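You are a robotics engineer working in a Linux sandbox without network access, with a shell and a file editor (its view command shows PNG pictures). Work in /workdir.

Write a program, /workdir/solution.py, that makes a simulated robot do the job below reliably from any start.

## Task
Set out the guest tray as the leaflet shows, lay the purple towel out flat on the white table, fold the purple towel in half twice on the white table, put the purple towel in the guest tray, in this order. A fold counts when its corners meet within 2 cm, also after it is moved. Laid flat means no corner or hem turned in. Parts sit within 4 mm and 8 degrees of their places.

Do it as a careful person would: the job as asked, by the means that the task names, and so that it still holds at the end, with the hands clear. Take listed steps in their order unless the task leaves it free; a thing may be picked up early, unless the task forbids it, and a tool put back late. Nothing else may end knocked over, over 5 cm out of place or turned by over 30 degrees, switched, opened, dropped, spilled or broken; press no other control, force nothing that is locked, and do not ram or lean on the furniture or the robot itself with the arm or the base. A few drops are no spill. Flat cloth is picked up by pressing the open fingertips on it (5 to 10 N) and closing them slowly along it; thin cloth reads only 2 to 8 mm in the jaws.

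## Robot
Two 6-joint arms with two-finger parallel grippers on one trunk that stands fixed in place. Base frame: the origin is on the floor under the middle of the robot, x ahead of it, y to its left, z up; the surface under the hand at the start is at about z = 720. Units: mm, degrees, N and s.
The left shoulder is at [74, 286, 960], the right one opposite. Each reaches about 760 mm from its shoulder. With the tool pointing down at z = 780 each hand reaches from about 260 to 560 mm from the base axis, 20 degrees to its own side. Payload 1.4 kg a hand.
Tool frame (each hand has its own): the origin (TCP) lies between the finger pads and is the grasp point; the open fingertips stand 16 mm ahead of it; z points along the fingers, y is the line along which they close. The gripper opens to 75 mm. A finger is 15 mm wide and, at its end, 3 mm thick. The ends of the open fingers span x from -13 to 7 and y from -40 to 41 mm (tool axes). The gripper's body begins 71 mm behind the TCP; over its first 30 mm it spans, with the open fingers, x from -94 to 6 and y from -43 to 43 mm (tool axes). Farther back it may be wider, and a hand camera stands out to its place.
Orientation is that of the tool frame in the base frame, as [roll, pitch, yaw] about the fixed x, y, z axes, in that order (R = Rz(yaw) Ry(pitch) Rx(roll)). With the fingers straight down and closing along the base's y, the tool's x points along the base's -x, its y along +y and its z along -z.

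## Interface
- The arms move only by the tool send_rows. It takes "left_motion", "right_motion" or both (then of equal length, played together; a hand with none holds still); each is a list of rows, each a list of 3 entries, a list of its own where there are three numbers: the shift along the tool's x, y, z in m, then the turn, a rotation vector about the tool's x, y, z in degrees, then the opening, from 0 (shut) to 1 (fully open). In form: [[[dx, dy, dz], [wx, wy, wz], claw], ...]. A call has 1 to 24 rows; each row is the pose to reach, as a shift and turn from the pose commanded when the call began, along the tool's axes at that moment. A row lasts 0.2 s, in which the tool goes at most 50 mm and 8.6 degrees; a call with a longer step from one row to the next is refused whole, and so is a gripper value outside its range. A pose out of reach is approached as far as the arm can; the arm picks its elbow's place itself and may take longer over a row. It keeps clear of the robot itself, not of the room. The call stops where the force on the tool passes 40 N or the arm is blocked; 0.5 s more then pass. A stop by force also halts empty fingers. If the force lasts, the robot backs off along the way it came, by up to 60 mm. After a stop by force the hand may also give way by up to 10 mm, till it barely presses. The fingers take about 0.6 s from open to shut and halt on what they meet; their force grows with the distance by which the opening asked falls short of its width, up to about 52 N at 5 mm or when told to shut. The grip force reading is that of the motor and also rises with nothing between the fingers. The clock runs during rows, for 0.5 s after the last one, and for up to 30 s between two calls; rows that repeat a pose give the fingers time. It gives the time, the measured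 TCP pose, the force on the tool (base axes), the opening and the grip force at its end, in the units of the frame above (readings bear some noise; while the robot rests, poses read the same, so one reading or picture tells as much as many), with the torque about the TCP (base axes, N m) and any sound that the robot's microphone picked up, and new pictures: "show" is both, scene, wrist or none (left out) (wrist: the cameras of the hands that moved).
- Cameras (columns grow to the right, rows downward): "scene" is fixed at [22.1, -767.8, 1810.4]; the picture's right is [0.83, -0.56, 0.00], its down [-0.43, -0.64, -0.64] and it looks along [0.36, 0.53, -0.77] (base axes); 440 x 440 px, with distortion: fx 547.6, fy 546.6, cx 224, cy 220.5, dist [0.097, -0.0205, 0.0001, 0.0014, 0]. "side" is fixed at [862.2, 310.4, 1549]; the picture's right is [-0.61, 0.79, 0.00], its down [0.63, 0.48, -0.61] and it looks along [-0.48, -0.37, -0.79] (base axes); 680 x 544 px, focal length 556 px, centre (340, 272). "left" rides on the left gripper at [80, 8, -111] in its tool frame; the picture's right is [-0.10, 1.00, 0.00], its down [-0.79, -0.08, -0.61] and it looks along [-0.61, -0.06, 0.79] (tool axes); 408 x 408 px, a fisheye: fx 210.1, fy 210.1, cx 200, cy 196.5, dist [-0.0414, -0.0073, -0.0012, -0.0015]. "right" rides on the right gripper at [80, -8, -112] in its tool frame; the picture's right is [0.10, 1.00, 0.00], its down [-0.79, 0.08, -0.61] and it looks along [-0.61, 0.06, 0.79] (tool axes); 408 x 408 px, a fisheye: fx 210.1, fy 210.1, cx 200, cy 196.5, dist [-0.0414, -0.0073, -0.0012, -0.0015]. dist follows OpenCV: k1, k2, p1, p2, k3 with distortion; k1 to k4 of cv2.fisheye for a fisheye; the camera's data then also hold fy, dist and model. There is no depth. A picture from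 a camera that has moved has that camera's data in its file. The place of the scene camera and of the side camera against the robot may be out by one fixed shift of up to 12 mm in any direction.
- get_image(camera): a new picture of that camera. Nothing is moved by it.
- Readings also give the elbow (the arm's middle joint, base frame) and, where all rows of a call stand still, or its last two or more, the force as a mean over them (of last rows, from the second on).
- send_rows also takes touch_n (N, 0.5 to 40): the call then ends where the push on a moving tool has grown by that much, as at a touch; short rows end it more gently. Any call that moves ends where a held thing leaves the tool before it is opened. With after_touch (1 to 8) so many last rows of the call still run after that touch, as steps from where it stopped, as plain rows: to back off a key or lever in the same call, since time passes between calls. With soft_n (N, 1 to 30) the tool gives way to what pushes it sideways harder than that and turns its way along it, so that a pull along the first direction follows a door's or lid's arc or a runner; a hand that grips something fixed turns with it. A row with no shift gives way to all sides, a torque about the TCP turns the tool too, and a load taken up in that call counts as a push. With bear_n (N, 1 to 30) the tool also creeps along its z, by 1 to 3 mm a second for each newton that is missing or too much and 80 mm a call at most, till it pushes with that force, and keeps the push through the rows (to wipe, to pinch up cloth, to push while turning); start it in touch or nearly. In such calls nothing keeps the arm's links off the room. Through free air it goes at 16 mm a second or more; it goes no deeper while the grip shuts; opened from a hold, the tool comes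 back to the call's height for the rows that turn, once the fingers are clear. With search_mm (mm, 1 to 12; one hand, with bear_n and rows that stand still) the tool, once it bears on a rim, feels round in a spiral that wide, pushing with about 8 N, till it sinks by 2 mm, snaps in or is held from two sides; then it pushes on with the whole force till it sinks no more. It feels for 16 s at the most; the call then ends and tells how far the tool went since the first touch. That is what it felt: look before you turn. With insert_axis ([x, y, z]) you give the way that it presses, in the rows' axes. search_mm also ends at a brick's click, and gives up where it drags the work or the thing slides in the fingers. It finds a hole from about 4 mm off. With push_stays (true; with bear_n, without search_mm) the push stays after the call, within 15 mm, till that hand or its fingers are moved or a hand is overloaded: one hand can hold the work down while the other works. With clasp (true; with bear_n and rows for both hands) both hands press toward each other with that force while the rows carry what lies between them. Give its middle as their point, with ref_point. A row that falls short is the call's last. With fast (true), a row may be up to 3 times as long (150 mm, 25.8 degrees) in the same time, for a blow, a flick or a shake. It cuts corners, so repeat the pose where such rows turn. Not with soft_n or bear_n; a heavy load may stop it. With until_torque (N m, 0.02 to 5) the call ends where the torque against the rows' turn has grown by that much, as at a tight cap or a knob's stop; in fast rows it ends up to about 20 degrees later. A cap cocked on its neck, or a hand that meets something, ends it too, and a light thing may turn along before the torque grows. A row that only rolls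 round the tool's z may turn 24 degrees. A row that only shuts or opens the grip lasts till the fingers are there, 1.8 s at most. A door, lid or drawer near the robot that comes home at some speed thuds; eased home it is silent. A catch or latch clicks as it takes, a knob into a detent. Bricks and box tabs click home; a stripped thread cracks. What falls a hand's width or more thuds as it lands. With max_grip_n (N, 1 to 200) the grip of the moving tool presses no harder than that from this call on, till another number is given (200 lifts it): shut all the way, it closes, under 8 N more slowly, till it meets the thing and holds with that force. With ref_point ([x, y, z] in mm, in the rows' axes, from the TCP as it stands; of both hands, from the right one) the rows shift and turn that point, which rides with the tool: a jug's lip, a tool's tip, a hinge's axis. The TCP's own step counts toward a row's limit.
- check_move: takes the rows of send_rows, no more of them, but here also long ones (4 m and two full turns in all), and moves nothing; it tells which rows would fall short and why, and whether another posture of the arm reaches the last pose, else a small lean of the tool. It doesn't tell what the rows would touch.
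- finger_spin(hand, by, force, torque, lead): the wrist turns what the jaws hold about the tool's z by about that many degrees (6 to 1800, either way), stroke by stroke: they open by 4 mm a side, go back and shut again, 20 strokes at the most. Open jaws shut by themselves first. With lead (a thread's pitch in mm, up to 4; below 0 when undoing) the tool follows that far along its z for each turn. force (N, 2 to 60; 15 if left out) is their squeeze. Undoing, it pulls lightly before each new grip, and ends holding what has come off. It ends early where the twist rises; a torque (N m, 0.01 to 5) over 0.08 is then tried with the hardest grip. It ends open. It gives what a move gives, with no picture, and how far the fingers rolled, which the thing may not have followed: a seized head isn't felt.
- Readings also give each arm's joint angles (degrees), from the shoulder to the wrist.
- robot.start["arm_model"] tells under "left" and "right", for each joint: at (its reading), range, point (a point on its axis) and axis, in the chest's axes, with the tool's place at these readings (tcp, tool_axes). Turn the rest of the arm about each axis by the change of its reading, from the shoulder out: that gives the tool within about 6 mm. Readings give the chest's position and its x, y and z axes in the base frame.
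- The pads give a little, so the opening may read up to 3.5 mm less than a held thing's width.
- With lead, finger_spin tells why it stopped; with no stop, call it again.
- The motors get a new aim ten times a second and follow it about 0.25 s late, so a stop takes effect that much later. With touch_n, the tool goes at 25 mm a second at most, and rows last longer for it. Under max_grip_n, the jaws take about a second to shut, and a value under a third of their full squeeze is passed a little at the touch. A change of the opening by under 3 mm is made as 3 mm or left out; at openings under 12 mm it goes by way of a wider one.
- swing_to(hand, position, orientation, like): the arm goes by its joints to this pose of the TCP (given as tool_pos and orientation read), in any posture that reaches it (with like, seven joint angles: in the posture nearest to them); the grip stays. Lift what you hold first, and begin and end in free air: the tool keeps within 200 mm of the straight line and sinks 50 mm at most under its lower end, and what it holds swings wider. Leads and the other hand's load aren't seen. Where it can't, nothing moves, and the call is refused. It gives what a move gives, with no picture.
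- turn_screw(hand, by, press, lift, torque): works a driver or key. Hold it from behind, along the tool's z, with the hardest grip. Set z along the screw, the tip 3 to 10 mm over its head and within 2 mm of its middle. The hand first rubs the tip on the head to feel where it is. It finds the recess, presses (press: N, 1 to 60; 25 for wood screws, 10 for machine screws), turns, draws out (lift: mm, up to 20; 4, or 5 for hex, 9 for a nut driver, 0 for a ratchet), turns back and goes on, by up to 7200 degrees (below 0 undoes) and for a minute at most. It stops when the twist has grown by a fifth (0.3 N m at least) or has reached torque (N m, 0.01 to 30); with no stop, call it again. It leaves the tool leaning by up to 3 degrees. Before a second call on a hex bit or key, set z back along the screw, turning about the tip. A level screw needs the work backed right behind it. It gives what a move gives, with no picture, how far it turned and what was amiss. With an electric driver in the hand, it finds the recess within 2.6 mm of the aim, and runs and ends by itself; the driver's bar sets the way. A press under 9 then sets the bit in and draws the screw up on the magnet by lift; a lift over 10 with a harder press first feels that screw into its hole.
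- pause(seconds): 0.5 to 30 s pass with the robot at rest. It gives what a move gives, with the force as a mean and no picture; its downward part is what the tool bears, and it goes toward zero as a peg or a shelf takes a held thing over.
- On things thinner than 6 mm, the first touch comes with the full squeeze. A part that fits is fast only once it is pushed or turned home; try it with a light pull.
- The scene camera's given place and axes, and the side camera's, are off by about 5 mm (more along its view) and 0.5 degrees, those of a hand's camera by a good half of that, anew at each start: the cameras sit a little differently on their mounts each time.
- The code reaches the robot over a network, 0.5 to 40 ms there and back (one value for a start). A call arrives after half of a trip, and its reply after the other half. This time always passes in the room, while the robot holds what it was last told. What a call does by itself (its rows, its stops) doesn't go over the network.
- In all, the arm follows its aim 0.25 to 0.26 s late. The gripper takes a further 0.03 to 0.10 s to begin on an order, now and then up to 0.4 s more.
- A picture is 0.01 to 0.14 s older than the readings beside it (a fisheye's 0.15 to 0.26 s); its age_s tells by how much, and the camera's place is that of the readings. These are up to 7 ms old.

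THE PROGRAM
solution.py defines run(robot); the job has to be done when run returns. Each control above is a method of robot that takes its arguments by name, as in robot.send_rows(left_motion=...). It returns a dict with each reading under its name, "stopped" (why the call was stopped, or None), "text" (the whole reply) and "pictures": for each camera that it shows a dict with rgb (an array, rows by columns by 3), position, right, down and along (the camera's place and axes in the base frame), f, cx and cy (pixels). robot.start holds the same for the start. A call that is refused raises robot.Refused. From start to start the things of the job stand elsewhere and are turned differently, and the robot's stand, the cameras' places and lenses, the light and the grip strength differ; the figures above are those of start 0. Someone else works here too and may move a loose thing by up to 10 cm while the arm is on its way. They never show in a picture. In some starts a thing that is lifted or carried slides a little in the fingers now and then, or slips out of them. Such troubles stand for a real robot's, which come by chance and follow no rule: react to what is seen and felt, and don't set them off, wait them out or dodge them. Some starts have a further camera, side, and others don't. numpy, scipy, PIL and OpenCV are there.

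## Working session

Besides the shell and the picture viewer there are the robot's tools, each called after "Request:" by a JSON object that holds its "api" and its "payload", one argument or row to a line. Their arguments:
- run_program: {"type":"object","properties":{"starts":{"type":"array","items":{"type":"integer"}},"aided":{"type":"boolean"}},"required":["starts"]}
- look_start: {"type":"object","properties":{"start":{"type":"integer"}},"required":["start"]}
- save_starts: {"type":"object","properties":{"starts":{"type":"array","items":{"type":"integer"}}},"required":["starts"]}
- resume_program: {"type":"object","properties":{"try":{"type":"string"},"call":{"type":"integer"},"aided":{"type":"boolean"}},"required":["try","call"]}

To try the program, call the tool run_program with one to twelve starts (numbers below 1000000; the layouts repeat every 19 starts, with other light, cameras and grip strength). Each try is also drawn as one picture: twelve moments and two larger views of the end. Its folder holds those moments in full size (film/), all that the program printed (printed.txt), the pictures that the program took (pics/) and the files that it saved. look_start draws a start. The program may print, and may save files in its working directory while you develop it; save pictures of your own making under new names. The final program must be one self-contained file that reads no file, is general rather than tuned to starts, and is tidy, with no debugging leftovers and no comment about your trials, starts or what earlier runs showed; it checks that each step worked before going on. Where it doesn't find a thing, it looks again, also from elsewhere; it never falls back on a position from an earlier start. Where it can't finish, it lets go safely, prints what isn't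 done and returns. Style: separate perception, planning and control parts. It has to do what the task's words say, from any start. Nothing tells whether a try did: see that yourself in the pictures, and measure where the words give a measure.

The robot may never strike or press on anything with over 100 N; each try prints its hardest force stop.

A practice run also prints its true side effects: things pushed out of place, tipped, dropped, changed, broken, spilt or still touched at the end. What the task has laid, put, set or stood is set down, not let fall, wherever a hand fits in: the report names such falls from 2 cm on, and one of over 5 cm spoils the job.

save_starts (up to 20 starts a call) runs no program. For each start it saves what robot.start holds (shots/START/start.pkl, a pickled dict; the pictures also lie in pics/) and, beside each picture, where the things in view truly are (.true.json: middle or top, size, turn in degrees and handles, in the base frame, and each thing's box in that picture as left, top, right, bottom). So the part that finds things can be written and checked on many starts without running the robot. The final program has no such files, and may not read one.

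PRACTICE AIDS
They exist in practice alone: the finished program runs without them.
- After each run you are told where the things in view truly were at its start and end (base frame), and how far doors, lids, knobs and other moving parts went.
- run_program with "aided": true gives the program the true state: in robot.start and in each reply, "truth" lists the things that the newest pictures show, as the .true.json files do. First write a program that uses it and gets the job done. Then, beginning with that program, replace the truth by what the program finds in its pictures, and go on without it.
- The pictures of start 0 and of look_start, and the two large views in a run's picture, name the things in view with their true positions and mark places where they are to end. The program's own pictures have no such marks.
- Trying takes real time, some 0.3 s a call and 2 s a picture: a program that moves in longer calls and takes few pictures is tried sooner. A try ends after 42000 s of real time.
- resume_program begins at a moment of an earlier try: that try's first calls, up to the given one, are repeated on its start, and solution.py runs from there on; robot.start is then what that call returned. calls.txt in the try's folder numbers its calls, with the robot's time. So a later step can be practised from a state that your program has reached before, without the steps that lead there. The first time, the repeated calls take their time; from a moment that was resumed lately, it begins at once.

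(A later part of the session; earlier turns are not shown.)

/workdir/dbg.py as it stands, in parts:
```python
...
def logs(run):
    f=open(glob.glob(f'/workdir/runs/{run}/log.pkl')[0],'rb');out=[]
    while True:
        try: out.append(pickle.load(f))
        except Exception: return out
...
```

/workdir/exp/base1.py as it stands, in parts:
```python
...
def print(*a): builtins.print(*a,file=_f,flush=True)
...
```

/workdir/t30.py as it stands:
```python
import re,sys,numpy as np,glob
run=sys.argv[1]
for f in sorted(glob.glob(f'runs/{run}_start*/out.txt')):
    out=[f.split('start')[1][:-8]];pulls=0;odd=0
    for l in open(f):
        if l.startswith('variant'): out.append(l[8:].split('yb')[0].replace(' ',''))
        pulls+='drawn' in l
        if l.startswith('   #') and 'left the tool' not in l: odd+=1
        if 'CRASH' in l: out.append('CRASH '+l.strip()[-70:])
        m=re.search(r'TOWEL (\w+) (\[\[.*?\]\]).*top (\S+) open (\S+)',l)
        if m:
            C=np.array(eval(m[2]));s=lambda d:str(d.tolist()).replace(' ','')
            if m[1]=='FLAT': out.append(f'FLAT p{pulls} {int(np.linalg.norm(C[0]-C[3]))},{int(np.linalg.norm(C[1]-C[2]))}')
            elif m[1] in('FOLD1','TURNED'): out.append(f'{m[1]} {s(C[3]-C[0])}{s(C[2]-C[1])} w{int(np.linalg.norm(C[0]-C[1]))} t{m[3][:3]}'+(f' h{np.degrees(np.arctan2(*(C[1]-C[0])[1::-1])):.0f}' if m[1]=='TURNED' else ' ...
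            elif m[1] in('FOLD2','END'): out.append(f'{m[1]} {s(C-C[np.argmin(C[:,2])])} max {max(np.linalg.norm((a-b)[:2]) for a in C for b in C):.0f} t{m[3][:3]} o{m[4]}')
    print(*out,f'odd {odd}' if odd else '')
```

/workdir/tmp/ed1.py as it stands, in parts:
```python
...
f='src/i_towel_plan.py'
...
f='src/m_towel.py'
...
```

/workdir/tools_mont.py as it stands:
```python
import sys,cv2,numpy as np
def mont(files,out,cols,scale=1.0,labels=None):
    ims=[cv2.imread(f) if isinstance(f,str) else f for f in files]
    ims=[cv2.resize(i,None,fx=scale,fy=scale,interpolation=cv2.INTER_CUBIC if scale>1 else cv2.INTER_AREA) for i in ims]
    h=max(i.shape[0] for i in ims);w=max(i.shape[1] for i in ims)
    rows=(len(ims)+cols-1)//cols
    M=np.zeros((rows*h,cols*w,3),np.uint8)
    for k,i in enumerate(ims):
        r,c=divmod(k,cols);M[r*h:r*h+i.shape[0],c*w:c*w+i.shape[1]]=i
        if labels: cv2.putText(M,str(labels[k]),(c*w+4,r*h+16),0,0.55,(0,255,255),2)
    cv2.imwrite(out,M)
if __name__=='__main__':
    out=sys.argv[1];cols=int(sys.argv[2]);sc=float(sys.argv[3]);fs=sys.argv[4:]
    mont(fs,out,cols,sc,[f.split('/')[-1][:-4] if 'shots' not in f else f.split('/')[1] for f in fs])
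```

Request:
{"api": "run_program", "payload": {
  "starts": [2,3,7,9,16,0,5,15,1,12,17,18],
  "aided": true
}}

```text
start 2: the program ran to its end; ended at 208 s after 138 calls; force stops 0; side effects: none; picture: runs/019_start2/film.png
truly, at the start (base frame, mm): small shampoo bottle middle [415.0, -435.0, 770.0], turned -83.0 degrees; small conditioner bottle middle [488.0, -356.0, 770.0], turned -94.0 degrees; small body wash bottle middle [480.0, -435.0, 770.0], turned -97.0 degrees; small lotion bottle middle [415.0, -365.0, 770.0], turned -97.0 degrees; china soap dish middle [325.0, -373.0, 736.0], turned -88.0 degrees; guest soap middle [240.0, -445.0, 739.0], turned -92.0 degrees; cotton pad jar middle [354.0, -460.0, 756.0], turned -68.0 degrees; wooden jar lid middle [228.0, -370.0, 737.0], turned -88.0 degrees; purple towel middle [569.0, 234.0, 733.0], its own corners [[618.0, 57.0, 727.0], [711.0, 312.0, 723.0], [489.0, 411.0, 725.0], [426.0, 160.0, 723.0]], 54% lying open; white table top [565.0, -310.0, 720.0], turned -90.0 degrees; guest tray top [355.0, -105.0, 734.0], turned -90.0 degrees; bamboo guest tray middle [355.0, -162.0, 741.0], turned -90.0 degrees; green work board middle [345.0, -240.0, 724.0], turned -90.0 degrees
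truly, at the end (base frame, mm): small shampoo bottle middle [415.0, -435.0, 770.0], turned -83.0 degrees; small conditioner bottle middle [488.0, -356.0, 770.0], turned -94.0 degrees; small body wash bottle middle [480.0, -435.0, 770.0], turned -97.0 degrees; small lotion bottle middle [415.0, -365.0, 770.0], turned -97.0 degrees; china soap dish middle [325.0, -373.0, 736.0], turned -88.0 degrees; guest soap middle [240.0, -445.0, 739.0], turned -92.0 degrees; cotton pad jar middle [354.0, -460.0, 756.0], turned -68.0 degrees; wooden jar lid middle [228.0, -370.0, 737.0], turned -88.0 degrees; purple towel middle [342.0, -109.0, 753.0], its own corners [[249.0, -157.0, 746.0], [344.0, -150.0, 737.0], [311.0, -170.0, 737.0], [253.0, -171.0, 737.0]], 22% lying open; white table top [565.0, -310.0, 720.0], turned -90.0 degrees; guest tray top [355.0, -105.0, 734.0], turned -90.0 degrees; bamboo guest tray middle [355.0, -162.0, 741.0], turned -90.0 degrees; green work board middle [345.0, -240.0, 724.0], turned -90.0 degrees; guest tray leaflet middle [666.0, -341.0, 853.0], turned -91.0 degrees

start 3: the program ran to its end; ended at 221 s after 153 calls; force stops 0; side effects: none; picture: runs/019_start3/film.png
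truly, at the start (base frame, mm): small shampoo bottle middle [415.0, -535.0, 770.0], turned -83.0 degrees; small conditioner bottle middle [472.0, -473.0, 770.0], turned -117.0 degrees; small body wash bottle middle [494.0, -548.0, 770.0], turned 58.0 degrees; small lotion bottle middle [415.0, -465.0, 770.0], turned -97.0 degrees; china soap dish middle [325.0, -473.0, 736.0], turned -88.0 degrees; guest soap middle [240.0, -545.0, 739.0], turned -92.0 degrees; cotton pad jar middle [308.0, -548.0, 756.0], turned 90.0 degrees; wooden jar lid middle [228.0, -470.0, 737.0], turned -88.0 degrees; purple towel middle [564.0, 101.0, 733.0], its own corners [[630.0, -70.0, 727.0], [698.0, 193.0, 723.0], [467.0, 269.0, 725.0], [429.0, 14.0, 723.0]], 54% lying open; white table top [565.0, -410.0, 720.0], turned -90.0 degrees; guest tray top [355.0, -205.0, 734.0], turned -90.0 degrees; bamboo guest tray middle [355.0, -262.0, 741.0], turned -90.0 degrees; green work board middle [345.0, -340.0, 724.0], turned -90.0 degrees
truly, at the end (base frame, mm): small shampoo bottle middle [415.0, -535.0, 770.0], turned -83.0 degrees; small conditioner bottle middle [472.0, -473.0, 770.0], turned -117.0 degrees; small body wash bottle middle [494.0, -548.0, 770.0], turned 58.0 degrees; small lotion bottle middle [415.0, -465.0, 770.0], turned -97.0 degrees; china soap dish middle [325.0, -473.0, 736.0], turned -88.0 degrees; guest soap middle [240.0, -545.0, 739.0], turned -92.0 degrees; cotton pad jar middle [308.0, -548.0, 756.0], turned 90.0 degrees; wooden jar lid middle [228.0, -470.0, 737.0], turned -88.0 degrees; purple towel middle [348.0, -205.0, 747.0], its own corners [[249.0, -240.0, 756.0], [304.0, -250.0, 737.0], [253.0, -270.0, 737.0], [250.0, -277.0, 741.0]],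 27% lying open; white table top [565.0, -410.0, 720.0], turned -90.0 degrees; guest tray top [355.0, -205.0, 734.0], turned -90.0 degrees; bamboo guest tray middle [355.0, -262.0, 741.0], turned -90.0 degrees; green work board middle [345.0, -340.0, 724.0], turned -90.0 degrees

start 7: the program ran to its end; ended at 217 s after 150 calls; force stops 0; side effects: none; picture: runs/019_start7/film.png
truly, at the start (base frame, mm): small shampoo bottle middle [402.0, -365.0, 770.0], turned -173.0 degrees; small conditioner bottle middle [480.0, -265.0, 770.0], turned -84.0 degrees; small body wash bottle middle [480.0, -335.0, 770.0], turned -97.0 degrees; small lotion bottle middle [415.0, -265.0, 770.0], turned -97.0 degrees; china soap dish middle [325.0, -273.0, 736.0], turned -88.0 degrees; guest soap middle [240.0, -345.0, 739.0], turned -92.0 degrees; cotton pad jar middle [337.0, -353.0, 756.0], turned -90.0 degrees; wooden jar lid middle [228.0, -270.0, 737.0], turned -88.0 degrees; purple towel middle [464.0, 329.0, 733.0], its own corners [[498.0, 149.0, 727.0], [612.0, 396.0, 723.0], [398.0, 512.0, 725.0], [316.0, 268.0, 723.0]], 54% lying open; white table top [565.0, -210.0, 720.0], turned -90.0 degrees; guest tray top [355.0, -5.0, 734.0], turned -90.0 degrees; bamboo guest tray middle [355.0, -62.0, 741.0], turned -90.0 degrees; green work board middle [345.0, -140.0, 724.0], turned -90.0 degrees
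truly, at the end (base frame, mm): small shampoo bottle middle [402.0, -365.0, 770.0], turned -173.0 degrees; small conditioner bottle middle [480.0, -265.0, 770.0], turned -84.0 degrees; small body wash bottle middle [480.0, -335.0, 770.0], turned -97.0 degrees; small lotion bottle middle [415.0, -265.0, 770.0], turned -97.0 degrees; china soap dish middle [325.0, -273.0, 736.0], turned -88.0 degrees; guest soap middle [240.0, -345.0, 739.0], turned -92.0 degrees; cotton pad jar middle [337.0, -353.0, 756.0], turned -90.0 degrees; wooden jar lid middle [228.0, -270.0, 737.0], turned -88.0 degrees; purple towel middle [357.0, -8.0, 760.0], its own corners [[354.0, 92.0, 758.0], [426.0, -5.0, 741.0], [372.0, -92.0, 738.0], [348.0, -92.0, 738.0]], 19% lying open; white table top [565.0, -210.0, 720.0], turned -90.0 degrees; guest tray top [355.0, -5.0, 734.0], turned -90.0 degrees; bamboo guest tray middle [355.0, -62.0, 741.0], turned -90.0 degrees; green work board middle [345.0, -140.0, 724.0], turned -90.0 degrees; guest tray leaflet middle [671.0, -221.0, 853.0], turned -104.0 degrees

start 9: the program ran to its end; ended at 204 s after 143 calls; force stops 0; side effects: none; picture: runs/019_start9/film.png
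truly, at the start (base frame, mm): small shampoo bottle middle [515.0, -335.0, 770.0], turned -83.0 degrees; small conditioner bottle middle [580.0, -265.0, 770.0], turned -84.0 degrees; small body wash bottle middle [580.0, -335.0, 770.0], turned -97.0 degrees; small lotion bottle middle [515.0, -265.0, 770.0], turned -97.0 degrees; china soap dish middle [425.0, -273.0, 736.0], turned -88.0 degrees; guest soap middle [367.0, -366.0, 739.0], turned 102.0 degrees; cotton pad jar middle [437.0, -353.0, 756.0], turned -90.0 degrees; wooden jar lid middle [328.0, -270.0, 737.0], turned -88.0 degrees; purple towel middle [586.0, 359.0, 733.0], its own corners [[662.0, 192.0, 727.0], [714.0, 458.0, 723.0], [479.0, 522.0, 725.0], [456.0, 265.0, 723.0]], 54% lying open; guest tray top [455.0, -5.0, 734.0], turned -90.0 degrees; bamboo guest tray middle [455.0, -62.0, 741.0], turned -90.0 degrees; green work board middle [445.0, -140.0, 724.0], turned -90.0 degrees
truly, at the end (base frame, mm): small shampoo bottle middle [515.0, -335.0, 770.0], turned -83.0 degrees; small conditioner bottle middle [580.0, -265.0, 770.0], turned -84.0 degrees; small body wash bottle middle [580.0, -335.0, 770.0], turned -97.0 degrees; small lotion bottle middle [515.0, -265.0, 770.0], turned -97.0 degrees; china soap dish middle [425.0, -273.0, 736.0], turned -88.0 degrees; guest soap middle [367.0, -366.0, 739.0], turned 102.0 degrees; cotton pad jar middle [437.0, -353.0, 756.0], turned -90.0 degrees; wooden jar lid middle [328.0, -270.0, 737.0], turned -88.0 degrees; purple towel middle [451.0, -5.0, 749.0], its own corners [[352.0, -58.0, 759.0], [410.0, -56.0, 740.0], [370.0, -72.0, 737.0], [361.0, -75.0, 741.0]], 26% lying open; white table top [665.0, -210.0, 720.0], turned -90.0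 degrees; guest tray top [455.0, -5.0, 734.0], turned -90.0 degrees; bamboo guest tray middle [455.0, -62.0, 741.0], turned -90.0 degrees; green work board middle [445.0, -140.0, 724.0], turned -90.0 degrees; guest tray leaflet middle [742.0, -105.0, 853.0], turned -89.0 degrees

start 16: the program ran to its end; ended at 207 s after 140 calls; force stops 0; side effects: none; picture: runs/019_start16/film.png
truly, at the start (base frame, mm): small shampoo bottle middle [415.0, -335.0, 770.0], turned -83.0 degrees; small conditioner bottle middle [494.0, -282.0, 770.0], turned -4.0 degrees; small body wash bottle middle [480.0, -335.0, 770.0], turned -97.0 degrees; small lotion bottle middle [415.0, -265.0, 770.0], turned -97.0 degrees; china soap dish middle [325.0, -273.0, 736.0], turned -88.0 degrees; guest soap middle [240.0, -345.0, 739.0], turned -92.0 degrees; cotton pad jar middle [337.0, -353.0, 756.0], turned -90.0 degrees; wooden jar lid middle [228.0, -270.0, 737.0], turned -88.0 degrees; purple towel middle [537.0, 313.0, 733.0], its own corners [[638.0, 160.0, 727.0], [647.0, 431.0, 723.0], [405.0, 456.0, 725.0], [424.0, 199.0, 723.0]], 55% lying open; white table top [565.0, -210.0, 720.0], turned -90.0 degrees; guest tray top [355.0, -5.0, 734.0], turned -90.0 degrees; bamboo guest tray middle [355.0, -62.0, 741.0], turned -90.0 degrees; green work board middle [345.0, -140.0, 724.0], turned -90.0 degrees
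truly, at the end (base frame, mm): small shampoo bottle middle [415.0, -335.0, 770.0], turned -83.0 degrees; small conditioner bottle middle [494.0, -282.0, 770.0], turned -4.0 degrees; small body wash bottle middle [480.0, -335.0, 770.0], turned -97.0 degrees; small lotion bottle middle [415.0, -265.0, 770.0], turned -97.0 degrees; china soap dish middle [325.0, -273.0, 736.0], turned -88.0 degrees; guest soap middle [240.0, -345.0, 739.0], turned -92.0 degrees; cotton pad jar middle [337.0, -353.0, 756.0], turned -90.0 degrees; wooden jar lid middle [228.0, -270.0, 737.0], turned -88.0 degrees; purple towel middle [347.0, -8.0, 753.0], its own corners [[270.0, 66.0, 747.0], [339.0, -85.0, 740.0], [265.0, -92.0, 741.0], [250.0, -84.0, 755.0]], 28% lying open; white table top [565.0, -210.0, 720.0], turned -90.0 degrees; guest tray top [355.0, -5.0, 734.0], turned -90.0 degrees; bamboo guest tray middle [355.0, -62.0, 741.0], turned -90.0 degrees; green work board middle [345.0, -140.0, 724.0], turned -90.0 degrees; guest tray leaflet middle [700.0, -156.0, 853.0], turned -93.0 degrees

start 0: the program ran to its end; ended at 196 s after 138 calls; force stops 0; side effects: none; picture: runs/019_start0/film.png
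truly, at the start (base frame, mm): small shampoo bottle middle [465.0, -385.0, 770.0], turned -83.0 degrees; small conditioner bottle middle [530.0, -315.0, 770.0], turned -84.0 degrees; small body wash bottle middle [530.0, -385.0, 770.0], turned -97.0 degrees; small lotion bottle middle [465.0, -315.0, 770.0], turned -97.0 degrees; china soap dish middle [375.0, -323.0, 736.0], turned -88.0 degrees; guest soap middle [290.0, -395.0, 739.0], turned -92.0 degrees; cotton pad jar middle [387.0, -403.0, 756.0], turned -90.0 degrees; wooden jar lid middle [278.0, -320.0, 737.0], turned -88.0 degrees; purple towel middle [584.0, 277.0, 733.0], its own corners [[713.0, 147.0, 727.0], [669.0, 414.0, 723.0], [427.0, 391.0, 725.0], [495.0, 143.0, 723.0]], 53% lying open; white table top [615.0, -260.0, 720.0], turned -90.0 degrees; guest tray top [405.0, -55.0, 734.0], turned -90.0 degrees; green work board middle [395.0, -190.0, 724.0], turned -90.0 degrees; bamboo guest tray middle [405.0, -112.0, 741.0], turned -90.0 degrees; guest tray leaflet middle [755.0, -262.0, 853.0], turned -97.0 degrees
truly, at the end (base frame, mm): small shampoo bottle middle [465.0, -385.0, 770.0], turned -83.0 degrees; small conditioner bottle middle [530.0, -315.0, 770.0], turned -84.0 degrees; small body wash bottle middle [530.0, -385.0, 770.0], turned -97.0 degrees; small lotion bottle middle [465.0, -315.0, 770.0], turned -97.0 degrees; china soap dish middle [375.0, -323.0, 736.0], turned -88.0 degrees; guest soap middle [290.0, -395.0, 739.0], turned -92.0 degrees; cotton pad jar middle [387.0, -403.0, 756.0], turned -90.0 degrees; wooden jar lid middle [278.0, -320.0, 737.0], turned -88.0 degrees; purple towel middle [407.0, -55.0, 750.0], its own corners [[315.0, -107.0, 766.0],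 [377.0, -102.0, 737.0], [338.0, -114.0, 737.0], [317.0, -125.0, 750.0]], 25% lying open; white table top [615.0, -260.0, 720.0], turned -90.0 degrees; guest tray top [405.0, -55.0, 734.0], turned -90.0 degrees; bamboo guest tray middle [405.0, -112.0, 741.0], turned -90.0 degrees; green work board middle [395.0, -190.0, 724.0], turned -90.0 degrees

start 5: the program ran to its end; ended at 210 s after 146 calls; force stops 0; side effects: none; picture: runs/019_start5/film.png
truly, at the start (base frame, mm): small shampoo bottle middle [412.0, -472.0, 770.0], turned -106.0 degrees; small conditioner bottle middle [480.0, -415.0, 770.0], turned -84.0 degrees; small body wash bottle middle [480.0, -485.0, 770.0], turned -97.0 degrees; small lotion bottle middle [415.0, -415.0, 770.0], turned -97.0 degrees; china soap dish middle [325.0, -423.0, 736.0], turned -88.0 degrees; guest soap middle [240.0, -495.0, 739.0], turned -92.0 degrees; cotton pad jar middle [337.0, -503.0, 756.0], turned -90.0 degrees; wooden jar lid middle [228.0, -420.0, 737.0], turned -88.0 degrees; purple towel middle [529.0, 171.0, 733.0], its own corners [[549.0, -11.0, 727.0], [681.0, 226.0, 723.0], [477.0, 358.0, 725.0], [376.0, 121.0, 723.0]], 54% lying open; white table top [565.0, -360.0, 720.0], turned -90.0 degrees; guest tray top [355.0, -155.0, 734.0], turned -90.0 degrees; green work board middle [345.0, -290.0, 724.0], turned -90.0 degrees; bamboo guest tray middle [355.0, -212.0, 741.0], turned -90.0 degrees; guest tray leaflet middle [673.0, -268.0, 853.0], turned -99.0 degrees
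truly, at the end (base frame, mm): small shampoo bottle middle [412.0, -472.0, 770.0], turned -106.0 degrees; small conditioner bottle middle [480.0, -415.0, 770.0], turned -84.0 degrees; small body wash bottle middle [480.0, -485.0, 770.0], turned -97.0 degrees; small lotion bottle middle [415.0, -415.0, 770.0], turned -97.0 degrees; china soap dish middle [325.0, -423.0, 736.0], turned -88.0 degrees; guest soap middle [240.0, -495.0, 739.0], turned -92.0 degrees; cotton pad jar middle [337.0, -503.0, 756.0], turned -90.0 degrees; wooden jar lid middle [228.0, -420.0, 737.0], turned -88.0 degrees; purple towel middle [347.0, -156.0, 753.0], its own corners [[259.0, -215.0, 747.0], [342.0, -206.0, 737.0], [309.0, -225.0, 737.0], [268.0, -220.0, 737.0]], 23% lying open; white table top [565.0, -360.0, 720.0], turned -90.0 degrees; guest tray top [355.0, -155.0, 734.0], turned -90.0 degrees; bamboo guest tray middle [355.0, -212.0, 741.0], turned -90.0 degrees; green work board middle [345.0, -290.0, 724.0], turned -90.0 degrees; guest tray leaflet middle [673.0, -268.0, 853.0], turned -99.0 degrees

start 15: the program ran to its end; ended at 208 s after 143 calls; force stops 0; side effects: none; picture: runs/019_start15/film.png
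truly, at the start (base frame, mm): small shampoo bottle middle [465.0, -485.0, 770.0], turned -83.0 degrees; small conditioner bottle middle [536.0, -403.0, 770.0], turned 105.0 degrees; small body wash bottle middle [531.0, -505.0, 770.0], turned 138.0 degrees; small lotion bottle middle [448.0, -434.0, 770.0], turned -6.0 degrees; china soap dish middle [375.0, -423.0, 736.0], turned -88.0 degrees; guest soap middle [290.0, -495.0, 739.0], turned -92.0 degrees; cotton pad jar middle [387.0, -503.0, 756.0], turned -90.0 degrees; wooden jar lid middle [278.0, -420.0, 737.0], turned -88.0 degrees; purple towel middle [588.0, 177.0, 733.0], its own corners [[658.0, 8.0, 727.0], [719.0, 272.0, 723.0], [486.0, 343.0, 725.0], [455.0, 87.0, 723.0]], 54% lying open; white table top [615.0, -360.0, 720.0], turned -90.0 degrees; guest tray top [405.0, -155.0, 734.0], turned -90.0 degrees; bamboo guest tray middle [405.0, -212.0, 741.0], turned -90.0 degrees; green work board middle [395.0, -290.0, 724.0], turned -90.0 degrees
truly, at the end (base frame, mm): small shampoo bottle middle [465.0, -485.0, 770.0], turned -83.0 degrees; small conditioner bottle middle [536.0, -403.0, 770.0], turned 105.0 degrees; small body wash bottle middle [531.0, -505.0, 770.0], turned 138.0 degrees; small lotion bottle middle [448.0, -434.0, 770.0], turned -6.0 degrees; china soap dish middle [375.0, -423.0, 736.0], turned -88.0 degrees; guest soap middle [290.0, -495.0, 739.0], turned -92.0 degrees; cotton pad jar middle [387.0, -503.0, 756.0], turned -90.0 degrees; wooden jar lid middle [278.0, -420.0, 737.0], turned -88.0 degrees; purple towel middle [428.0, -145.0, 749.0], its own corners [[333.0, -212.0, 751.0], [366.0, -194.0, 736.0], [347.0, -222.0, 739.0], [335.0, -209.0, 739.0]], 26%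 lying open; white table top [615.0, -360.0, 720.0], turned -90.0 degrees; guest tray top [405.0, -155.0, 734.0], turned -90.0 degrees; bamboo guest tray middle [405.0, -212.0, 741.0], turned -90.0 degrees; green work board middle [395.0, -290.0, 724.0], turned -90.0 degrees; guest tray leaflet middle [736.0, -355.0, 853.0], turned -75.0 degrees

start 1: the program ran to its end; ended at 220 s after 148 calls; force stops 0; side effects: none; picture: runs/019_start1/film.png
truly, at the start (base frame, mm): small shampoo bottle middle [420.0, -409.0, 770.0], turned 45.0 degrees; small conditioner bottle middle [495.0, -301.0, 770.0], turned 177.0 degrees; small body wash bottle middle [480.0, -385.0, 770.0], turned -97.0 degrees; small lotion bottle middle [396.0, -299.0, 770.0], turned -4.0 degrees; china soap dish middle [325.0, -323.0, 736.0], turned -88.0 degrees; guest soap middle [240.0, -395.0, 739.0], turned -92.0 degrees; cotton pad jar middle [337.0, -403.0, 756.0], turned -90.0 degrees; wooden jar lid middle [228.0, -320.0, 737.0], turned -88.0 degrees; purple towel middle [547.0, 276.0, 733.0], its own corners [[581.0, 96.0, 727.0], [695.0, 342.0, 723.0], [482.0, 459.0, 725.0], [399.0, 215.0, 723.0]], 54% lying open; white table top [565.0, -260.0, 720.0], turned -90.0 degrees; guest tray top [355.0, -55.0, 734.0], turned -90.0 degrees; bamboo guest tray middle [355.0, -112.0, 741.0], turned -90.0 degrees; green work board middle [345.0, -190.0, 724.0], turned -90.0 degrees; guest tray leaflet middle [648.0, -135.0, 853.0], turned -89.0 degrees
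truly, at the end (base frame, mm): small shampoo bottle middle [420.0, -409.0, 770.0], turned 45.0 degrees; small conditioner bottle middle [495.0, -301.0, 770.0], turned 177.0 degrees; small body wash bottle middle [480.0, -385.0, 770.0], turned -97.0 degrees; small lotion bottle middle [396.0, -299.0, 770.0], turned -4.0 degrees; china soap dish middle [325.0, -323.0, 736.0], turned -88.0 degrees; guest soap middle [240.0, -395.0, 739.0], turned -92.0 degrees; cotton pad jar middle [337.0, -403.0, 756.0], turned -90.0 degrees; wooden jar lid middle [228.0, -320.0, 737.0], turned -88.0 degrees; purple towel middle [343.0, -56.0, 749.0], its own corners [[257.0, -121.0, 742.0], [284.0, -102.0, 737.0], [273.0, -136.0, 737.0], [260.0, -135.0, 737.0]], 25% lying open; white table top [565.0, -260.0, 720.0], turned -90.0 degrees; guest tray top [355.0, -55.0, 734.0], turned -90.0 degrees; bamboo guest tray middle [355.0, -112.0, 741.0], turned -90.0 degrees; green work board middle [345.0, -190.0, 724.0], turned -90.0 degrees; guest tray leaflet middle [648.0, -135.0, 853.0], turned -89.0 degrees

start 12: the program ran to its end; ended at 203 s after 136 calls; force stops 0; side effects: none; picture: runs/019_start12/film.png
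truly, at the start (base frame, mm): small shampoo bottle middle [407.0, -429.0, 770.0], turned -24.0 degrees; small conditioner bottle middle [475.0, -351.0, 770.0], turned 54.0 degrees; small body wash bottle middle [480.0, -435.0, 770.0], turned -97.0 degrees; small lotion bottle middle [415.0, -365.0, 770.0], turned -97.0 degrees; china soap dish middle [325.0, -373.0, 736.0], turned -88.0 degrees; guest soap middle [240.0, -445.0, 739.0], turned -92.0 degrees; cotton pad jar middle [337.0, -453.0, 756.0], turned -90.0 degrees; wooden jar lid middle [228.0, -370.0, 737.0], turned -88.0 degrees; purple towel middle [529.0, 217.0, 733.0], its own corners [[585.0, 42.0, 727.0], [668.0, 300.0, 723.0], [442.0, 391.0, 725.0], [389.0, 138.0, 723.0]], 54% lying open; white table top [565.0, -310.0, 720.0], turned -90.0 degrees; guest tray top [355.0, -105.0, 734.0], turned -90.0 degrees; bamboo guest tray middle [355.0, -162.0, 741.0], turned -90.0 degrees; green work board middle [345.0, -240.0, 724.0], turned -90.0 degrees
truly, at the end (base frame, mm): small shampoo bottle middle [407.0, -429.0, 770.0], turned -24.0 degrees; small conditioner bottle middle [475.0, -351.0, 770.0], turned 54.0 degrees; small body wash bottle middle [480.0, -435.0, 770.0], turned -97.0 degrees; small lotion bottle middle [415.0, -365.0, 770.0], turned -97.0 degrees; china soap dish middle [325.0, -373.0, 736.0], turned -88.0 degrees; guest soap middle [240.0, -445.0, 739.0], turned -92.0 degrees; cotton pad jar middle [337.0, -453.0, 756.0], turned -90.0 degrees; wooden jar lid middle [228.0, -370.0, 737.0], turned -88.0 degrees; purple towel middle [355.0, -94.0, 755.0], its own corners [[279.0, -160.0, 743.0], [308.0, -137.0, 736.0], [321.0, -161.0, 745.0], [286.0, -174.0, 738.0]], 21%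 lying open; white table top [565.0, -310.0, 720.0], turned -90.0 degrees; guest tray top [355.0, -105.0, 734.0], turned -90.0 degrees; bamboo guest tray middle [355.0, -162.0, 741.0], turned -90.0 degrees; green work board middle [345.0, -240.0, 724.0], turned -90.0 degrees; guest tray leaflet middle [651.0, -344.0, 853.0], turned -91.0 degrees

start 17: the program ran to its end; ended at 205 s after 140 calls; force stops 0; side effects: none; picture: runs/019_start17/film.png
truly, at the start (base frame, mm): small shampoo bottle middle [415.0, -485.0, 770.0], turned -83.0 degrees; small conditioner bottle middle [480.0, -415.0, 770.0], turned -84.0 degrees; small body wash bottle middle [461.0, -468.0, 770.0], turned 93.0 degrees; small lotion bottle middle [415.0, -415.0, 770.0], turned -97.0 degrees; china soap dish middle [325.0, -423.0, 736.0], turned -88.0 degrees; guest soap middle [262.0, -506.0, 739.0], turned 169.0 degrees; cotton pad jar middle [337.0, -503.0, 756.0], turned -90.0 degrees; wooden jar lid middle [228.0, -420.0, 737.0], turned -88.0 degrees; purple towel middle [559.0, 180.0, 733.0], its own corners [[576.0, -3.0, 727.0], [712.0, 232.0, 723.0], [511.0, 368.0, 725.0], [406.0, 132.0, 723.0]], 54% lying open; white table top [565.0, -360.0, 720.0], turned -90.0 degrees; guest tray top [355.0, -155.0, 734.0], turned -90.0 degrees; green work board middle [345.0, -290.0, 724.0], turned -90.0 degrees; bamboo guest tray middle [355.0, -212.0, 741.0], turned -90.0 degrees; guest tray leaflet middle [698.0, -356.0, 853.0], turned -74.0 degrees
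truly, at the end (base frame, mm): small shampoo bottle middle [415.0, -485.0, 770.0], turned -83.0 degrees; small conditioner bottle middle [480.0, -415.0, 770.0], turned -84.0 degrees; small body wash bottle middle [461.0, -468.0, 770.0], turned 93.0 degrees; small lotion bottle middle [415.0, -415.0, 770.0], turned -97.0 degrees; china soap dish middle [325.0, -423.0, 736.0], turned -88.0 degrees; guest soap middle [262.0, -506.0, 739.0], turned 169.0 degrees; cotton pad jar middle [337.0, -503.0, 756.0], turned -90.0 degrees; wooden jar lid middle [228.0, -420.0, 737.0], turned -88.0 degrees; purple towel middle [346.0, -156.0, 749.0], its own corners [[249.0, -213.0, 748.0], [260.0, -218.0, 737.0], [261.0, -227.0, 741.0], [255.0, -224.0, 745.0]], 25% lying open; white table top [565.0, -360.0, 720.0], turned -90.0 degrees; guest tray top [355.0, -155.0, 734.0], turned -90.0 degrees; bamboo guest tray middle [355.0, -212.0, 741.0], turned -90.0 degrees; green work board middle [345.0, -290.0, 724.0], turned -90.0 degrees; guest tray leaflet middle [698.0, -356.0, 853.0], turned -74.0 degrees

start 18: the program ran to its end; ended at 216 s after 148 calls; force stops 0; side effects: none; picture: runs/019_start18/film.png
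truly, at the start (base frame, mm): small shampoo bottle middle [428.0, -343.0, 770.0], turned 45.0 degrees; small conditioner bottle middle [480.0, -265.0, 770.0], turned -84.0 degrees; small body wash bottle middle [491.0, -368.0, 770.0], turned 47.0 degrees; small lotion bottle middle [415.0, -265.0, 770.0], turned -97.0 degrees; china soap dish middle [325.0, -273.0, 736.0], turned -88.0 degrees; guest soap middle [272.0, -354.0, 739.0], turned -6.0 degrees; cotton pad jar middle [337.0, -353.0, 756.0], turned -90.0 degrees; wooden jar lid middle [228.0, -270.0, 737.0], turned -88.0 degrees; purple towel middle [481.0, 336.0, 733.0], its own corners [[573.0, 177.0, 727.0], [598.0, 447.0, 723.0], [358.0, 486.0, 725.0], [362.0, 228.0, 723.0]], 53% lying open; white table top [565.0, -210.0, 720.0], turned -90.0 degrees; guest tray top [355.0, -5.0, 734.0], turned -90.0 degrees; bamboo guest tray middle [355.0, -62.0, 741.0], turned -90.0 degrees; green work board middle [345.0, -140.0, 724.0], turned -90.0 degrees; guest tray leaflet middle [646.0, -248.0, 853.0], turned -88.0 degrees
truly, at the end (base frame, mm): small shampoo bottle middle [428.0, -343.0, 770.0], turned 45.0 degrees; small conditioner bottle middle [480.0, -265.0, 770.0], turned -84.0 degrees; small body wash bottle middle [491.0, -368.0, 770.0], turned 47.0 degrees; small lotion bottle middle [415.0, -265.0, 770.0], turned -97.0 degrees; china soap dish middle [325.0, -273.0, 736.0], turned -88.0 degrees; guest soap middle [272.0, -354.0, 739.0], turned -6.0 degrees; cotton pad jar middle [337.0, -353.0, 756.0], turned -90.0 degrees; wooden jar lid middle [228.0, -270.0, 737.0], turned -88.0 degrees; purple towel middle [375.0, -4.0, 748.0], its own corners [[286.0, -58.0, 754.0], [287.0, -69.0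, 737.0], [291.0, -75.0, 741.0], [285.0, -80.0, 748.0]], 27% lying open; white table top [565.0, -210.0, 720.0], turned -90.0 degrees; guest tray top [355.0, -5.0, 734.0], turned -90.0 degrees; bamboo guest tray middle [355.0, -62.0, 741.0], turned -90.0 degrees; green work board middle [345.0, -140.0, 724.0], turned -90.0 degrees; guest tray leaflet middle [646.0, -248.0, 853.0], turned -88.0 degrees
```

```bash
cd /workdir && python t30.py 019 | sed 's/TURNED.*FOLD2/FOLD2/; s/FLAT p. [0-9,]* //' && python t36.py 019 FOLD2 | sed 's/\.0//g' | cut -c1-150; cat > t39.py <<'E'
import sys,re
from dbg import *
# t39.py run tag[,tag..] cols scale starts crop : the last picture before each tag
run,tags,cols,sc=sys.argv[1],sys.argv[2].split(','),int(sys.argv[3]),float(sys.argv[4]);ims=[];lab=[]
starts=sys.argv[5].split(',') if len(sys.argv)>5 and sys.argv[5]!='all' else [f.split('start')[1] for f in sorted(glob.glob(f'runs/{run}_start*'))]
r0,r1,c0,c1=map(int,sys.argv[6].split(',')) if len(sys.argv)>6 else (0,290,0,408)
for s in starts:
    r=f'{run}_start{s}';log=logs(r);L=open(f'runs/{r}/out.txt').read().split('\n')
    for tag in tags:
        m=[l for l in L if ' '+tag in l]
        if not m: continue
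        N=int(m[-1].split()[0][1:]);n=max(k for k in range(N+1) if log[k][2].get('pictures'))
        im=np.asarray(list(log[n][2]['pictures'].values())[0]['rgb'])[r0:r1,c0:c1,::-1]
        ims.append(np.ascontiguousarray((255*(im/255.)**.7).astype(np.uint8)));lab.append(f'{s} {tag}')
mont(ims,'tmp/a.png',cols,sc,lab)
E
python t39.py 019 closeup 4 1.7 all 40,220,90,310
```

```text
0 (8,4,60,52,75,25,0,15) FOLD1 [3,5,14][-5,6,6] w270 t739 FOLD2 [[-15,14,36],[0,0,0],[6,4,5],[10,14,14]] max 25 t761 o0.27 END [[-62,-5,29],[0,0,0],[-39,-12,0],[-60,-23,13]] max 64 t776 o0.25 
1 (14,0,62,52,66,-8,0,0) FOLD1 [-2,7,16][-3,6,4] w271 t741 FOLD2 [[-9,-4,27],[0,0,0],[7,4,4],[8,-1,10]] max 18 t761 o0.28 END [[-27,-19,5],[0,0,0],[-11,-34,0],[-24,-33,0]] max 41 t772 o0.25 
12 (20,0,66,52,75,15,0,25) FOLD1 [-7,15,14][-6,16,5] w270 t741 FOLD2 [[8,15,21],[0,0,0],[14,6,5],[20,25,11]] max 32 t764 o0.26 END [[-29,-23,7],[0,0,0],[13,-24,9],[-22,-37,2]] max 43 t796 o0.21 
15 (20,4,68,58,75,15,15,25) FOLD1 [3,23,15][-6,20,4] w273 t742 FOLD2 [[8,1,25],[0,0,0],[19,10,3],[8,1,9]] max 21 t757 o0.27 END [[-33,-18,15],[0,0,0],[-19,-28,3],[-31,-15,3]] max 38 t769 o0.26 
16 (8,4,68,56,66,18,15,15) FOLD1 [-1,7,13][-7,10,6] w270 t739 FOLD2 [[0,0,0],[160,16,0],[165,20,6],[145,17,20]] max 166 t760 o0.34 END [[-69,151,7],[0,0,0],[-74,-7,1],[-89,1,15]] max 166 t794 o0.28 
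17 (14,0,66,54,75,-8,15,0) FOLD1 [-6,11,14][2,5,5] w271 t740 FOLD2 [[-17,-3,32],[0,0,0],[8,-1,5],[1,0,11]] max 25 t758 o0.27 END [[-11,5,11],[0,0,0],[1,-9,4],[-5,-6,8]] max 18 t773 o0.25 
18 (8,0,60,48,66,12,0,25) FOLD1 [-3,1,15][-1,-1,6] w273 t740 FOLD2 [[-20,-10,28],[0,0,0],[-1,0,6],[3,-5,19]] max 24 t762 o0.27 END [[-1,11,17],[0,0,0],[4,-6,4],[-2,-11,11]] max 22 t782 o0.27 
2 (14,4,60,52,66,18,0,15) FOLD1 [2,14,13][-6,13,2] w269 t742 FOLD2 [[-15,12,31],[0,0,0],[14,5,3],[-1,6,11]] max 30 t758 o0.27 END [[-95,-7,9],[0,0,0],[-33,-20,0],[-91,-21,0]] max 95 t790 o0.22 
3 (14,4,68,58,75,18,0,15) FOLD1 [-3,15,16][-2,11,6] w271 t741 FOLD2 [[-23,-7,21],[0,0,0],[8,-1,5],[13,-3,10]] max 36 t758 o0.28 END [[-55,10,19],[0,0,0],[-51,-20,0],[-54,-27,4]] max 60 t777 o0.27 
5 (20,4,60,52,66,18,0,0) FOLD1 [4,15,16][0,11,6] w270 t740 FOLD2 [[-15,16,30],[0,0,0],[13,3,6],[2,15,12]] max 31 t767 o0.27 END [[-83,-9,10],[0,0,0],[-33,-19,0],[-74,-14,0]] max 83 t786 o0.23 
7 (14,4,52,44,66,8,0,15) FOLD1 [-3,12,15][-6,11,3] w271 t740 FOLD2 [[-197,115,5],[0,0,0],[11,8,4],[-2,31,19]] max 234 t767 o0.31 END [[-18,184,20],[54,87,3],[0,0,0],[-24,0,0]] max 185 t802 o0.19 
9 (14,4,60,48,75,8,15,15) FOLD1 [-3,7,16][0,4,5] w269 t741 FOLD2 [[-13,1,25],[0,0,0],[6,3,4],[7,8,11]] max 21 t759 o0.26 END [[-18,14,22],[40,16,3],[0,0,0],[-9,-3,4]] max 58 t776 o0.26 
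  0 tipR [64, 35, 742] tipL [51, 29, 739] loop 12.1 10.8 low [-65,26,14] [-62,43,36] fin [-15,14,36] [10,14,14] [6,4,5] goalerr [5.5.] moved [3.1.] w 
  1 tipR [60, 31, 751] tipL [53, 30, 745] loop 7.4 7.3 low [-69,12,38] [-54,11,67] fin [-9,-3,27] [8,-2,10] [7,3,4] goalerr [8.2.] moved [0.] w 7.8 8.
 12 tipR [59, 24, 749] tipL [50, 31, 747] loop 10.5 17.2 low [-49,18,33] [-48,46,47] fin [9,15,21] [21,24,11] [14,5,5] goalerr [18.8.] moved [0.] w 6.
 15 tipR [71, 20, 744] tipL [57, 31, 741] loop 24.4 22.7 low [-60,11,21] [-47,8,40] fin [8,-1,25] [8,-1,9] [21,6,3] goalerr [24.17.] moved [2.-1.] w 5
 16 tipR [72, 28, 728] tipL [53, 30, 732] loop nan 0.3 low [-156,34,1] [-80,7,17] fin [-158,29,0] [-14,5,20] [6,2,6] goalerr [2.-8.] moved [-1.3.] w 4
 17 tipR [62, 29, 751] tipL [56, 29, 745] loop 26.5 18.6 low [-57,7,30] [-54,26,53] fin [-17,-3,32] [1,0,11] [8,-1,5] goalerr [13.2.] moved [0.-1.] w 
 18 tipR [54, 27, 751] tipL [49, 34, 748] loop 8 4 low [-72,0,24] [-73,6,32] fin [-20,-10,28] [3,-5,19] [-1,0,6] goalerr [0.1.] moved [-1.-1.] w 7.7 7
  2 tipR [55, 24, 731] tipL [49, 31, 733] loop -1.9 10.9 low [-45,21,9] [-41,18,29] fin [-15,12,31] [-1,6,11] [14,5,3] goalerr [15.4.] moved [-5.-1.] 
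  3 tipR [66, 34, 740] tipL [56, 33, 739] loop 24.4 16.3 low [-58,25,32] [-56,25,42] fin [-23,-7,21] [13,-3,10] [8,-1,5] goalerr [11.4.] moved [-5.-4.
  5 tipR [58, 19, 737] tipL [51, 33, 737] loop 39.3 10.8 low [-47,24,10] [-43,16,32] fin [-14,17,30] [3,15,12] [13,2,6] goalerr [12.13.] moved [-7.-1.
  7 tipR [49, 35, 733] tipL [43, 32, 737] loop 5.5 2.6 low [-185,132,3] [-53,19,11] fin [-185,134,5] [1,31,19] [12,7,4] goalerr [7.2.] moved [-6.-1.] 
  9 tipR [49, 31, 738] tipL [46, 33, 736] loop -10.1 16 low [-49,15,26] [-47,28,49] fin [-13,1,25] [7,8,11] [6,3,4] goalerr [4.4.] moved [-10.-2.] w 6
```

View /workdir/tmp/a.png

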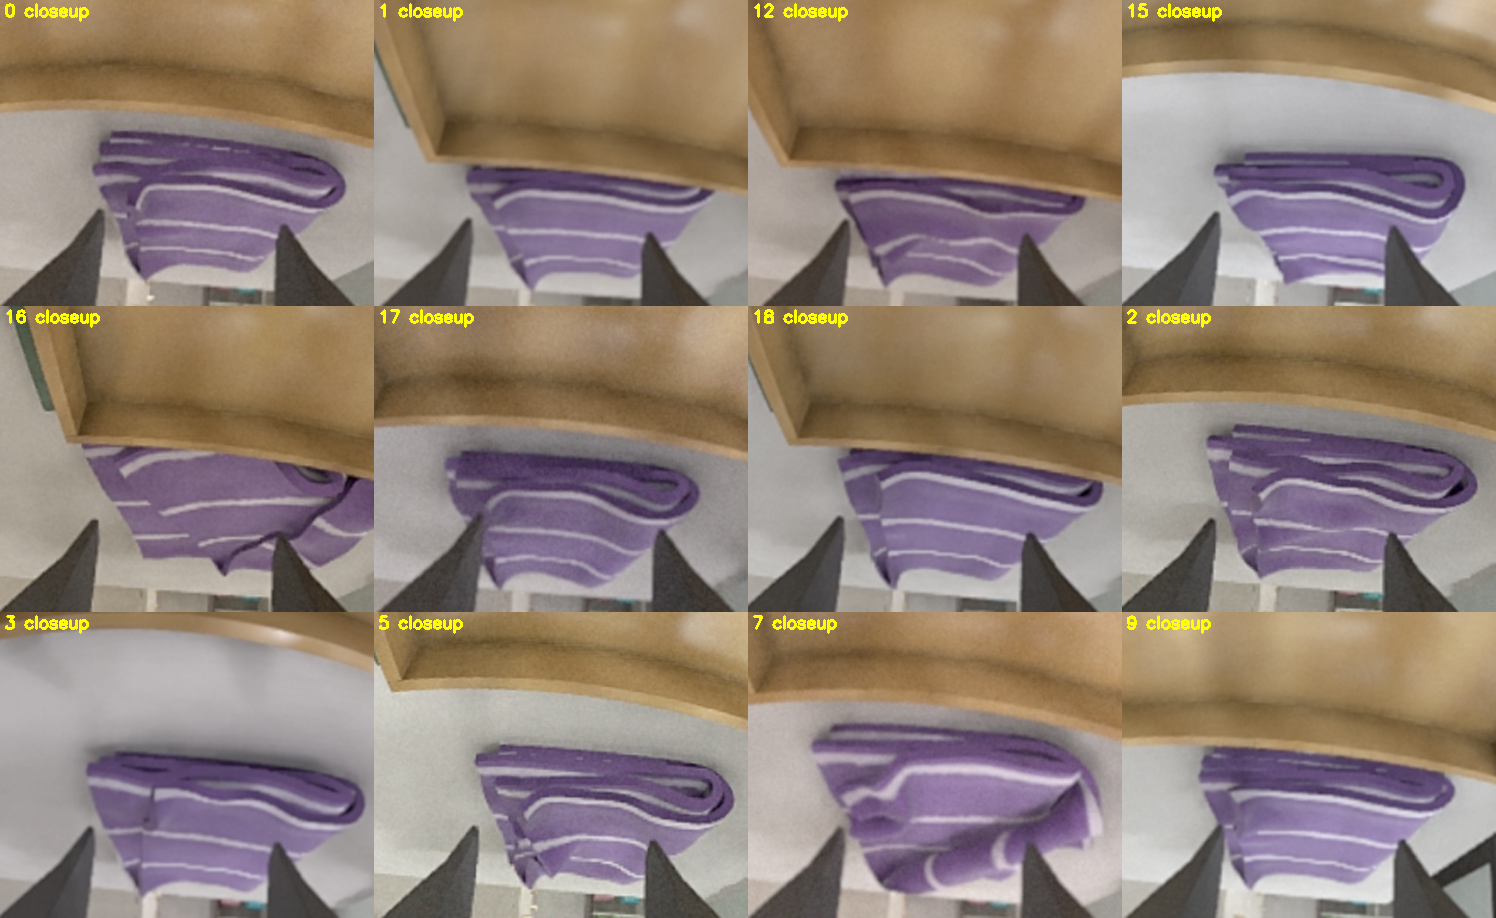

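```bash
cd /workdir && cat > t40.py <<'E'
import sys,re,glob,numpy as np
for f in sorted(glob.glob(f'runs/{sys.argv[1]}_start*/out.txt')):
    o=[f.split('start')[1][:-8].rjust(2)]
    for l in open(f):
        if l.startswith('variant'): o.append(l[8:].split('yb')[0].replace(' ',''))
        m=re.search(r'(\[\[.*?\]\])',l)
        if m and re.search('FOLD2| held | over | down | landed | END',l):
            C=np.array(eval(m[1]));t=re.search(r'(held|over|down|landed) (\[.*?\]) (\S+)',l)
            D=C-(np.array(eval(t[2])) if t else C[1])
            if 'FOLD2' in l or 'held' in l: D=np.c_[D[:,1],-D[:,0],D[:,2]]
            o.append((t[1][0]+(t[3] if t[1]=='over' else '') if t else '')+str(D[[1,2,3,0] if t else [2,3,0]].tolist()).replace(' ','').replace('],[','|').replace('[[','[').replace(']]',']'))
    print(*o)
E
python t40.py 019; python t39.py 019 held,over,down,landed,END 5 0.75 2,0,17,18,1
```

```text
 0 (8,4,60,52,75,25,0,15) [4,-6,5|14,-10,14|14,15,36] h[-53,-65,-15|-50,-72,-10|-43,-78,-6|-48,-55,7] o15.4[-12,-64,-61|-24,-74,-43|-31,-78,-21|-37,-53,-20] d[8,-58,-45|-19,-63,-45|-39,-72,-31|-42,-48,-21] l[6,-57,-17|-33,-64,-16|-53,-71,2|-50,-46,14] [-39,-12,0|-60,-23,13|-62,-5,29]
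 1 (14,0,62,52,66,-8,0,0) [4,-7,4|-1,-8,10|-4,9,27] h[-19,-64,-10|-21,-72,0|-27,-70,5|-25,-54,13] o14.4[-23,-59,-28|-28,-71,-11|-29,-71,16|-28,-54,22] d[-25,-49,-41|-30,-66,-23|-23,-74,5|-21,-57,12] l[-24,-48,-19|-34,-68,-19|-27,-75,8|-23,-59,15] [-11,-34,0|-24,-33,0|-27,-19,5]
12 (20,0,66,52,75,15,0,25) [6,-14,5|25,-20,11|15,-8,21] h[-51,-52,-13|-46,-67,-9|-30,-74,-6|-43,-55,2] o15.4[-7,-55,-64|-22,-72,-37|-28,-73,-6|-34,-58,-6] d[-16,-39,-45|-8,-66,-44|-27,-71,-19|-34,-55,-14] l[-37,-35,-20|-27,-61,-20|-38,-70,-9|-40,-56,-2] [13,-24,9|-22,-37,2|-29,-23,7]
15 (20,4,68,58,75,15,15,25) [10,-19,3|1,-8,9|1,-8,25] h[-25,-43,-24|-17,-64,-22|-26,-52,-17|-24,-49,-9] o14.0[1,-38,-50|-3,-59,-26|-11,-48,-23|-24,-40,-10] d[8,-25,-46|-9,-52,-42|-15,-41,-34|-24,-38,-15] l[-14,-28,-22|-37,-49,-5|-37,-39,-2|-30,-41,6] [-19,-28,3|-31,-15,3|-33,-18,15]
16 (8,4,68,56,66,18,15,15) [4,-5,6|1,15,20|-16,160,0] h[-41,-78,-11|-40,-84,-5|-44,-69,4|-40,63,-9] o11.0[-27,-54,-75|-47,-71,-48|-47,-58,-28|-52,46,-27] d[10,-68,-41|-50,-70,-46|-44,-58,-32|-43,72,-33] l[1,-71,-11|-60,-72,-14|-61,-54,10|-57,73,-5] [-74,-7,1|-89,1,15|-69,151,7]
17 (14,0,66,54,75,-8,15,0) [-1,-8,5|0,-1,11|-3,17,32] h[-36,-50,-17|-36,-57,-1|-26,-59,14|-23,-46,14] o15.8[-33,-41,-28|-36,-55,-1|-25,-48,21|-25,-33,22] d[-40,-31,-35|-39,-52,-15|-18,-56,5|-15,-41,14] l[-46,-36,-14|-46,-45,-6|-18,-58,7|-14,-44,14] [1,-9,4|-5,-6,8|-11,5,11]
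18 (8,0,60,48,66,12,0,25) [0,1,6|-5,-3,19|-10,20,28] h[-36,-68,-16|-37,-67,-10|-43,-71,0|-39,-45,1] o11.5[-17,-60,-56|-24,-63,-41|-33,-71,-28|-36,-44,-15] d[-33,-51,-47|-20,-64,-43|-37,-68,-26|-34,-44,-18] l[-51,-56,-15|-48,-62,-12|-47,-68,3|-38,-45,3] [4,-6,4|-2,-11,11|-1,11,17]
 2 (14,4,60,52,66,18,0,15) [5,-14,3|6,1,11|12,15,31] h[-56,-63,-14|-52,-78,-12|-54,-64,-3|-50,-51,6] o13.6[-12,-71,-67|-29,-81,-47|-36,-72,-32|-41,-56,-13] d[18,-55,-44|-14,-69,-44|-42,-63,-41|-47,-49,-11] l[9,-50,-20|-25,-66,-19|-61,-59,-12|-50,-52,12] [-33,-20,0|-91,-21,0|-95,-7,9]
 3 (14,4,68,58,75,18,0,15) [-1,-8,5|-3,-13,10|-7,23,21] h[-46,-66,-20|-48,-74,-16|-51,-79,-10|-52,-27,-3] o11.5[-10,-69,-61|-23,-76,-45|-29,-82,-29|-29,-42,-29] d[4,-58,-50|-19,-68,-50|-36,-75,-40|-36,-35,-30] l[-9,-58,-14|-58,-62,-12|-57,-72,1|-46,-38,18] [-51,-20,0|-54,-27,4|-55,10,19]
 5 (20,4,60,52,66,18,0,0) [3,-13,6|15,-2,12|16,15,30] h[-60,-64,-15|-60,-77,-9|-47,-66,-3|-46,-49,3] o11.3[-11,-69,-70|-26,-86,-49|-25,-73,-26|-30,-57,-13] d[13,-51,-53|-20,-70,-52|-40,-59,-36|-38,-47,-20] l[16,-51,-25|-19,-68,-24|-54,-55,-10|-49,-42,6] [-33,-19,0|-74,-14,0|-83,-9,10]
 7 (14,4,52,44,66,8,0,15) [8,-11,4|31,2,19|115,197,5] h[-109,-69,-17|-104,-80,-13|-79,-71,2|9,102,-17] o10.5[-24,-23,-163|-24,-90,-95|-39,-89,-83|-6,88,-40] d[77,7,-40|37,-85,-43|8,-88,-43|-1,97,-30] l[73,9,-26|32,-85,-28|5,-85,-28|-4,108,-11] [-54,-87,-3|-78,-87,-3|-72,97,17]
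 9 (14,4,60,48,75,8,15,15) [3,-6,4|8,-7,11|1,13,25] h[-39,-58,-16|-35,-63,-12|-35,-64,-5|-34,-43,0] o12.8[-1,-58,-53|-11,-64,-25|-21,-62,-10|-24,-43,-7] d[-4,-48,-45|-29,-57,-31|-25,-59,-15|-26,-41,-9] l[-12,-49,-21|-45,-55,-4|-35,-60,1|-35,-41,5] [-40,-16,-3|-49,-19,1|-58,-2,19]
```

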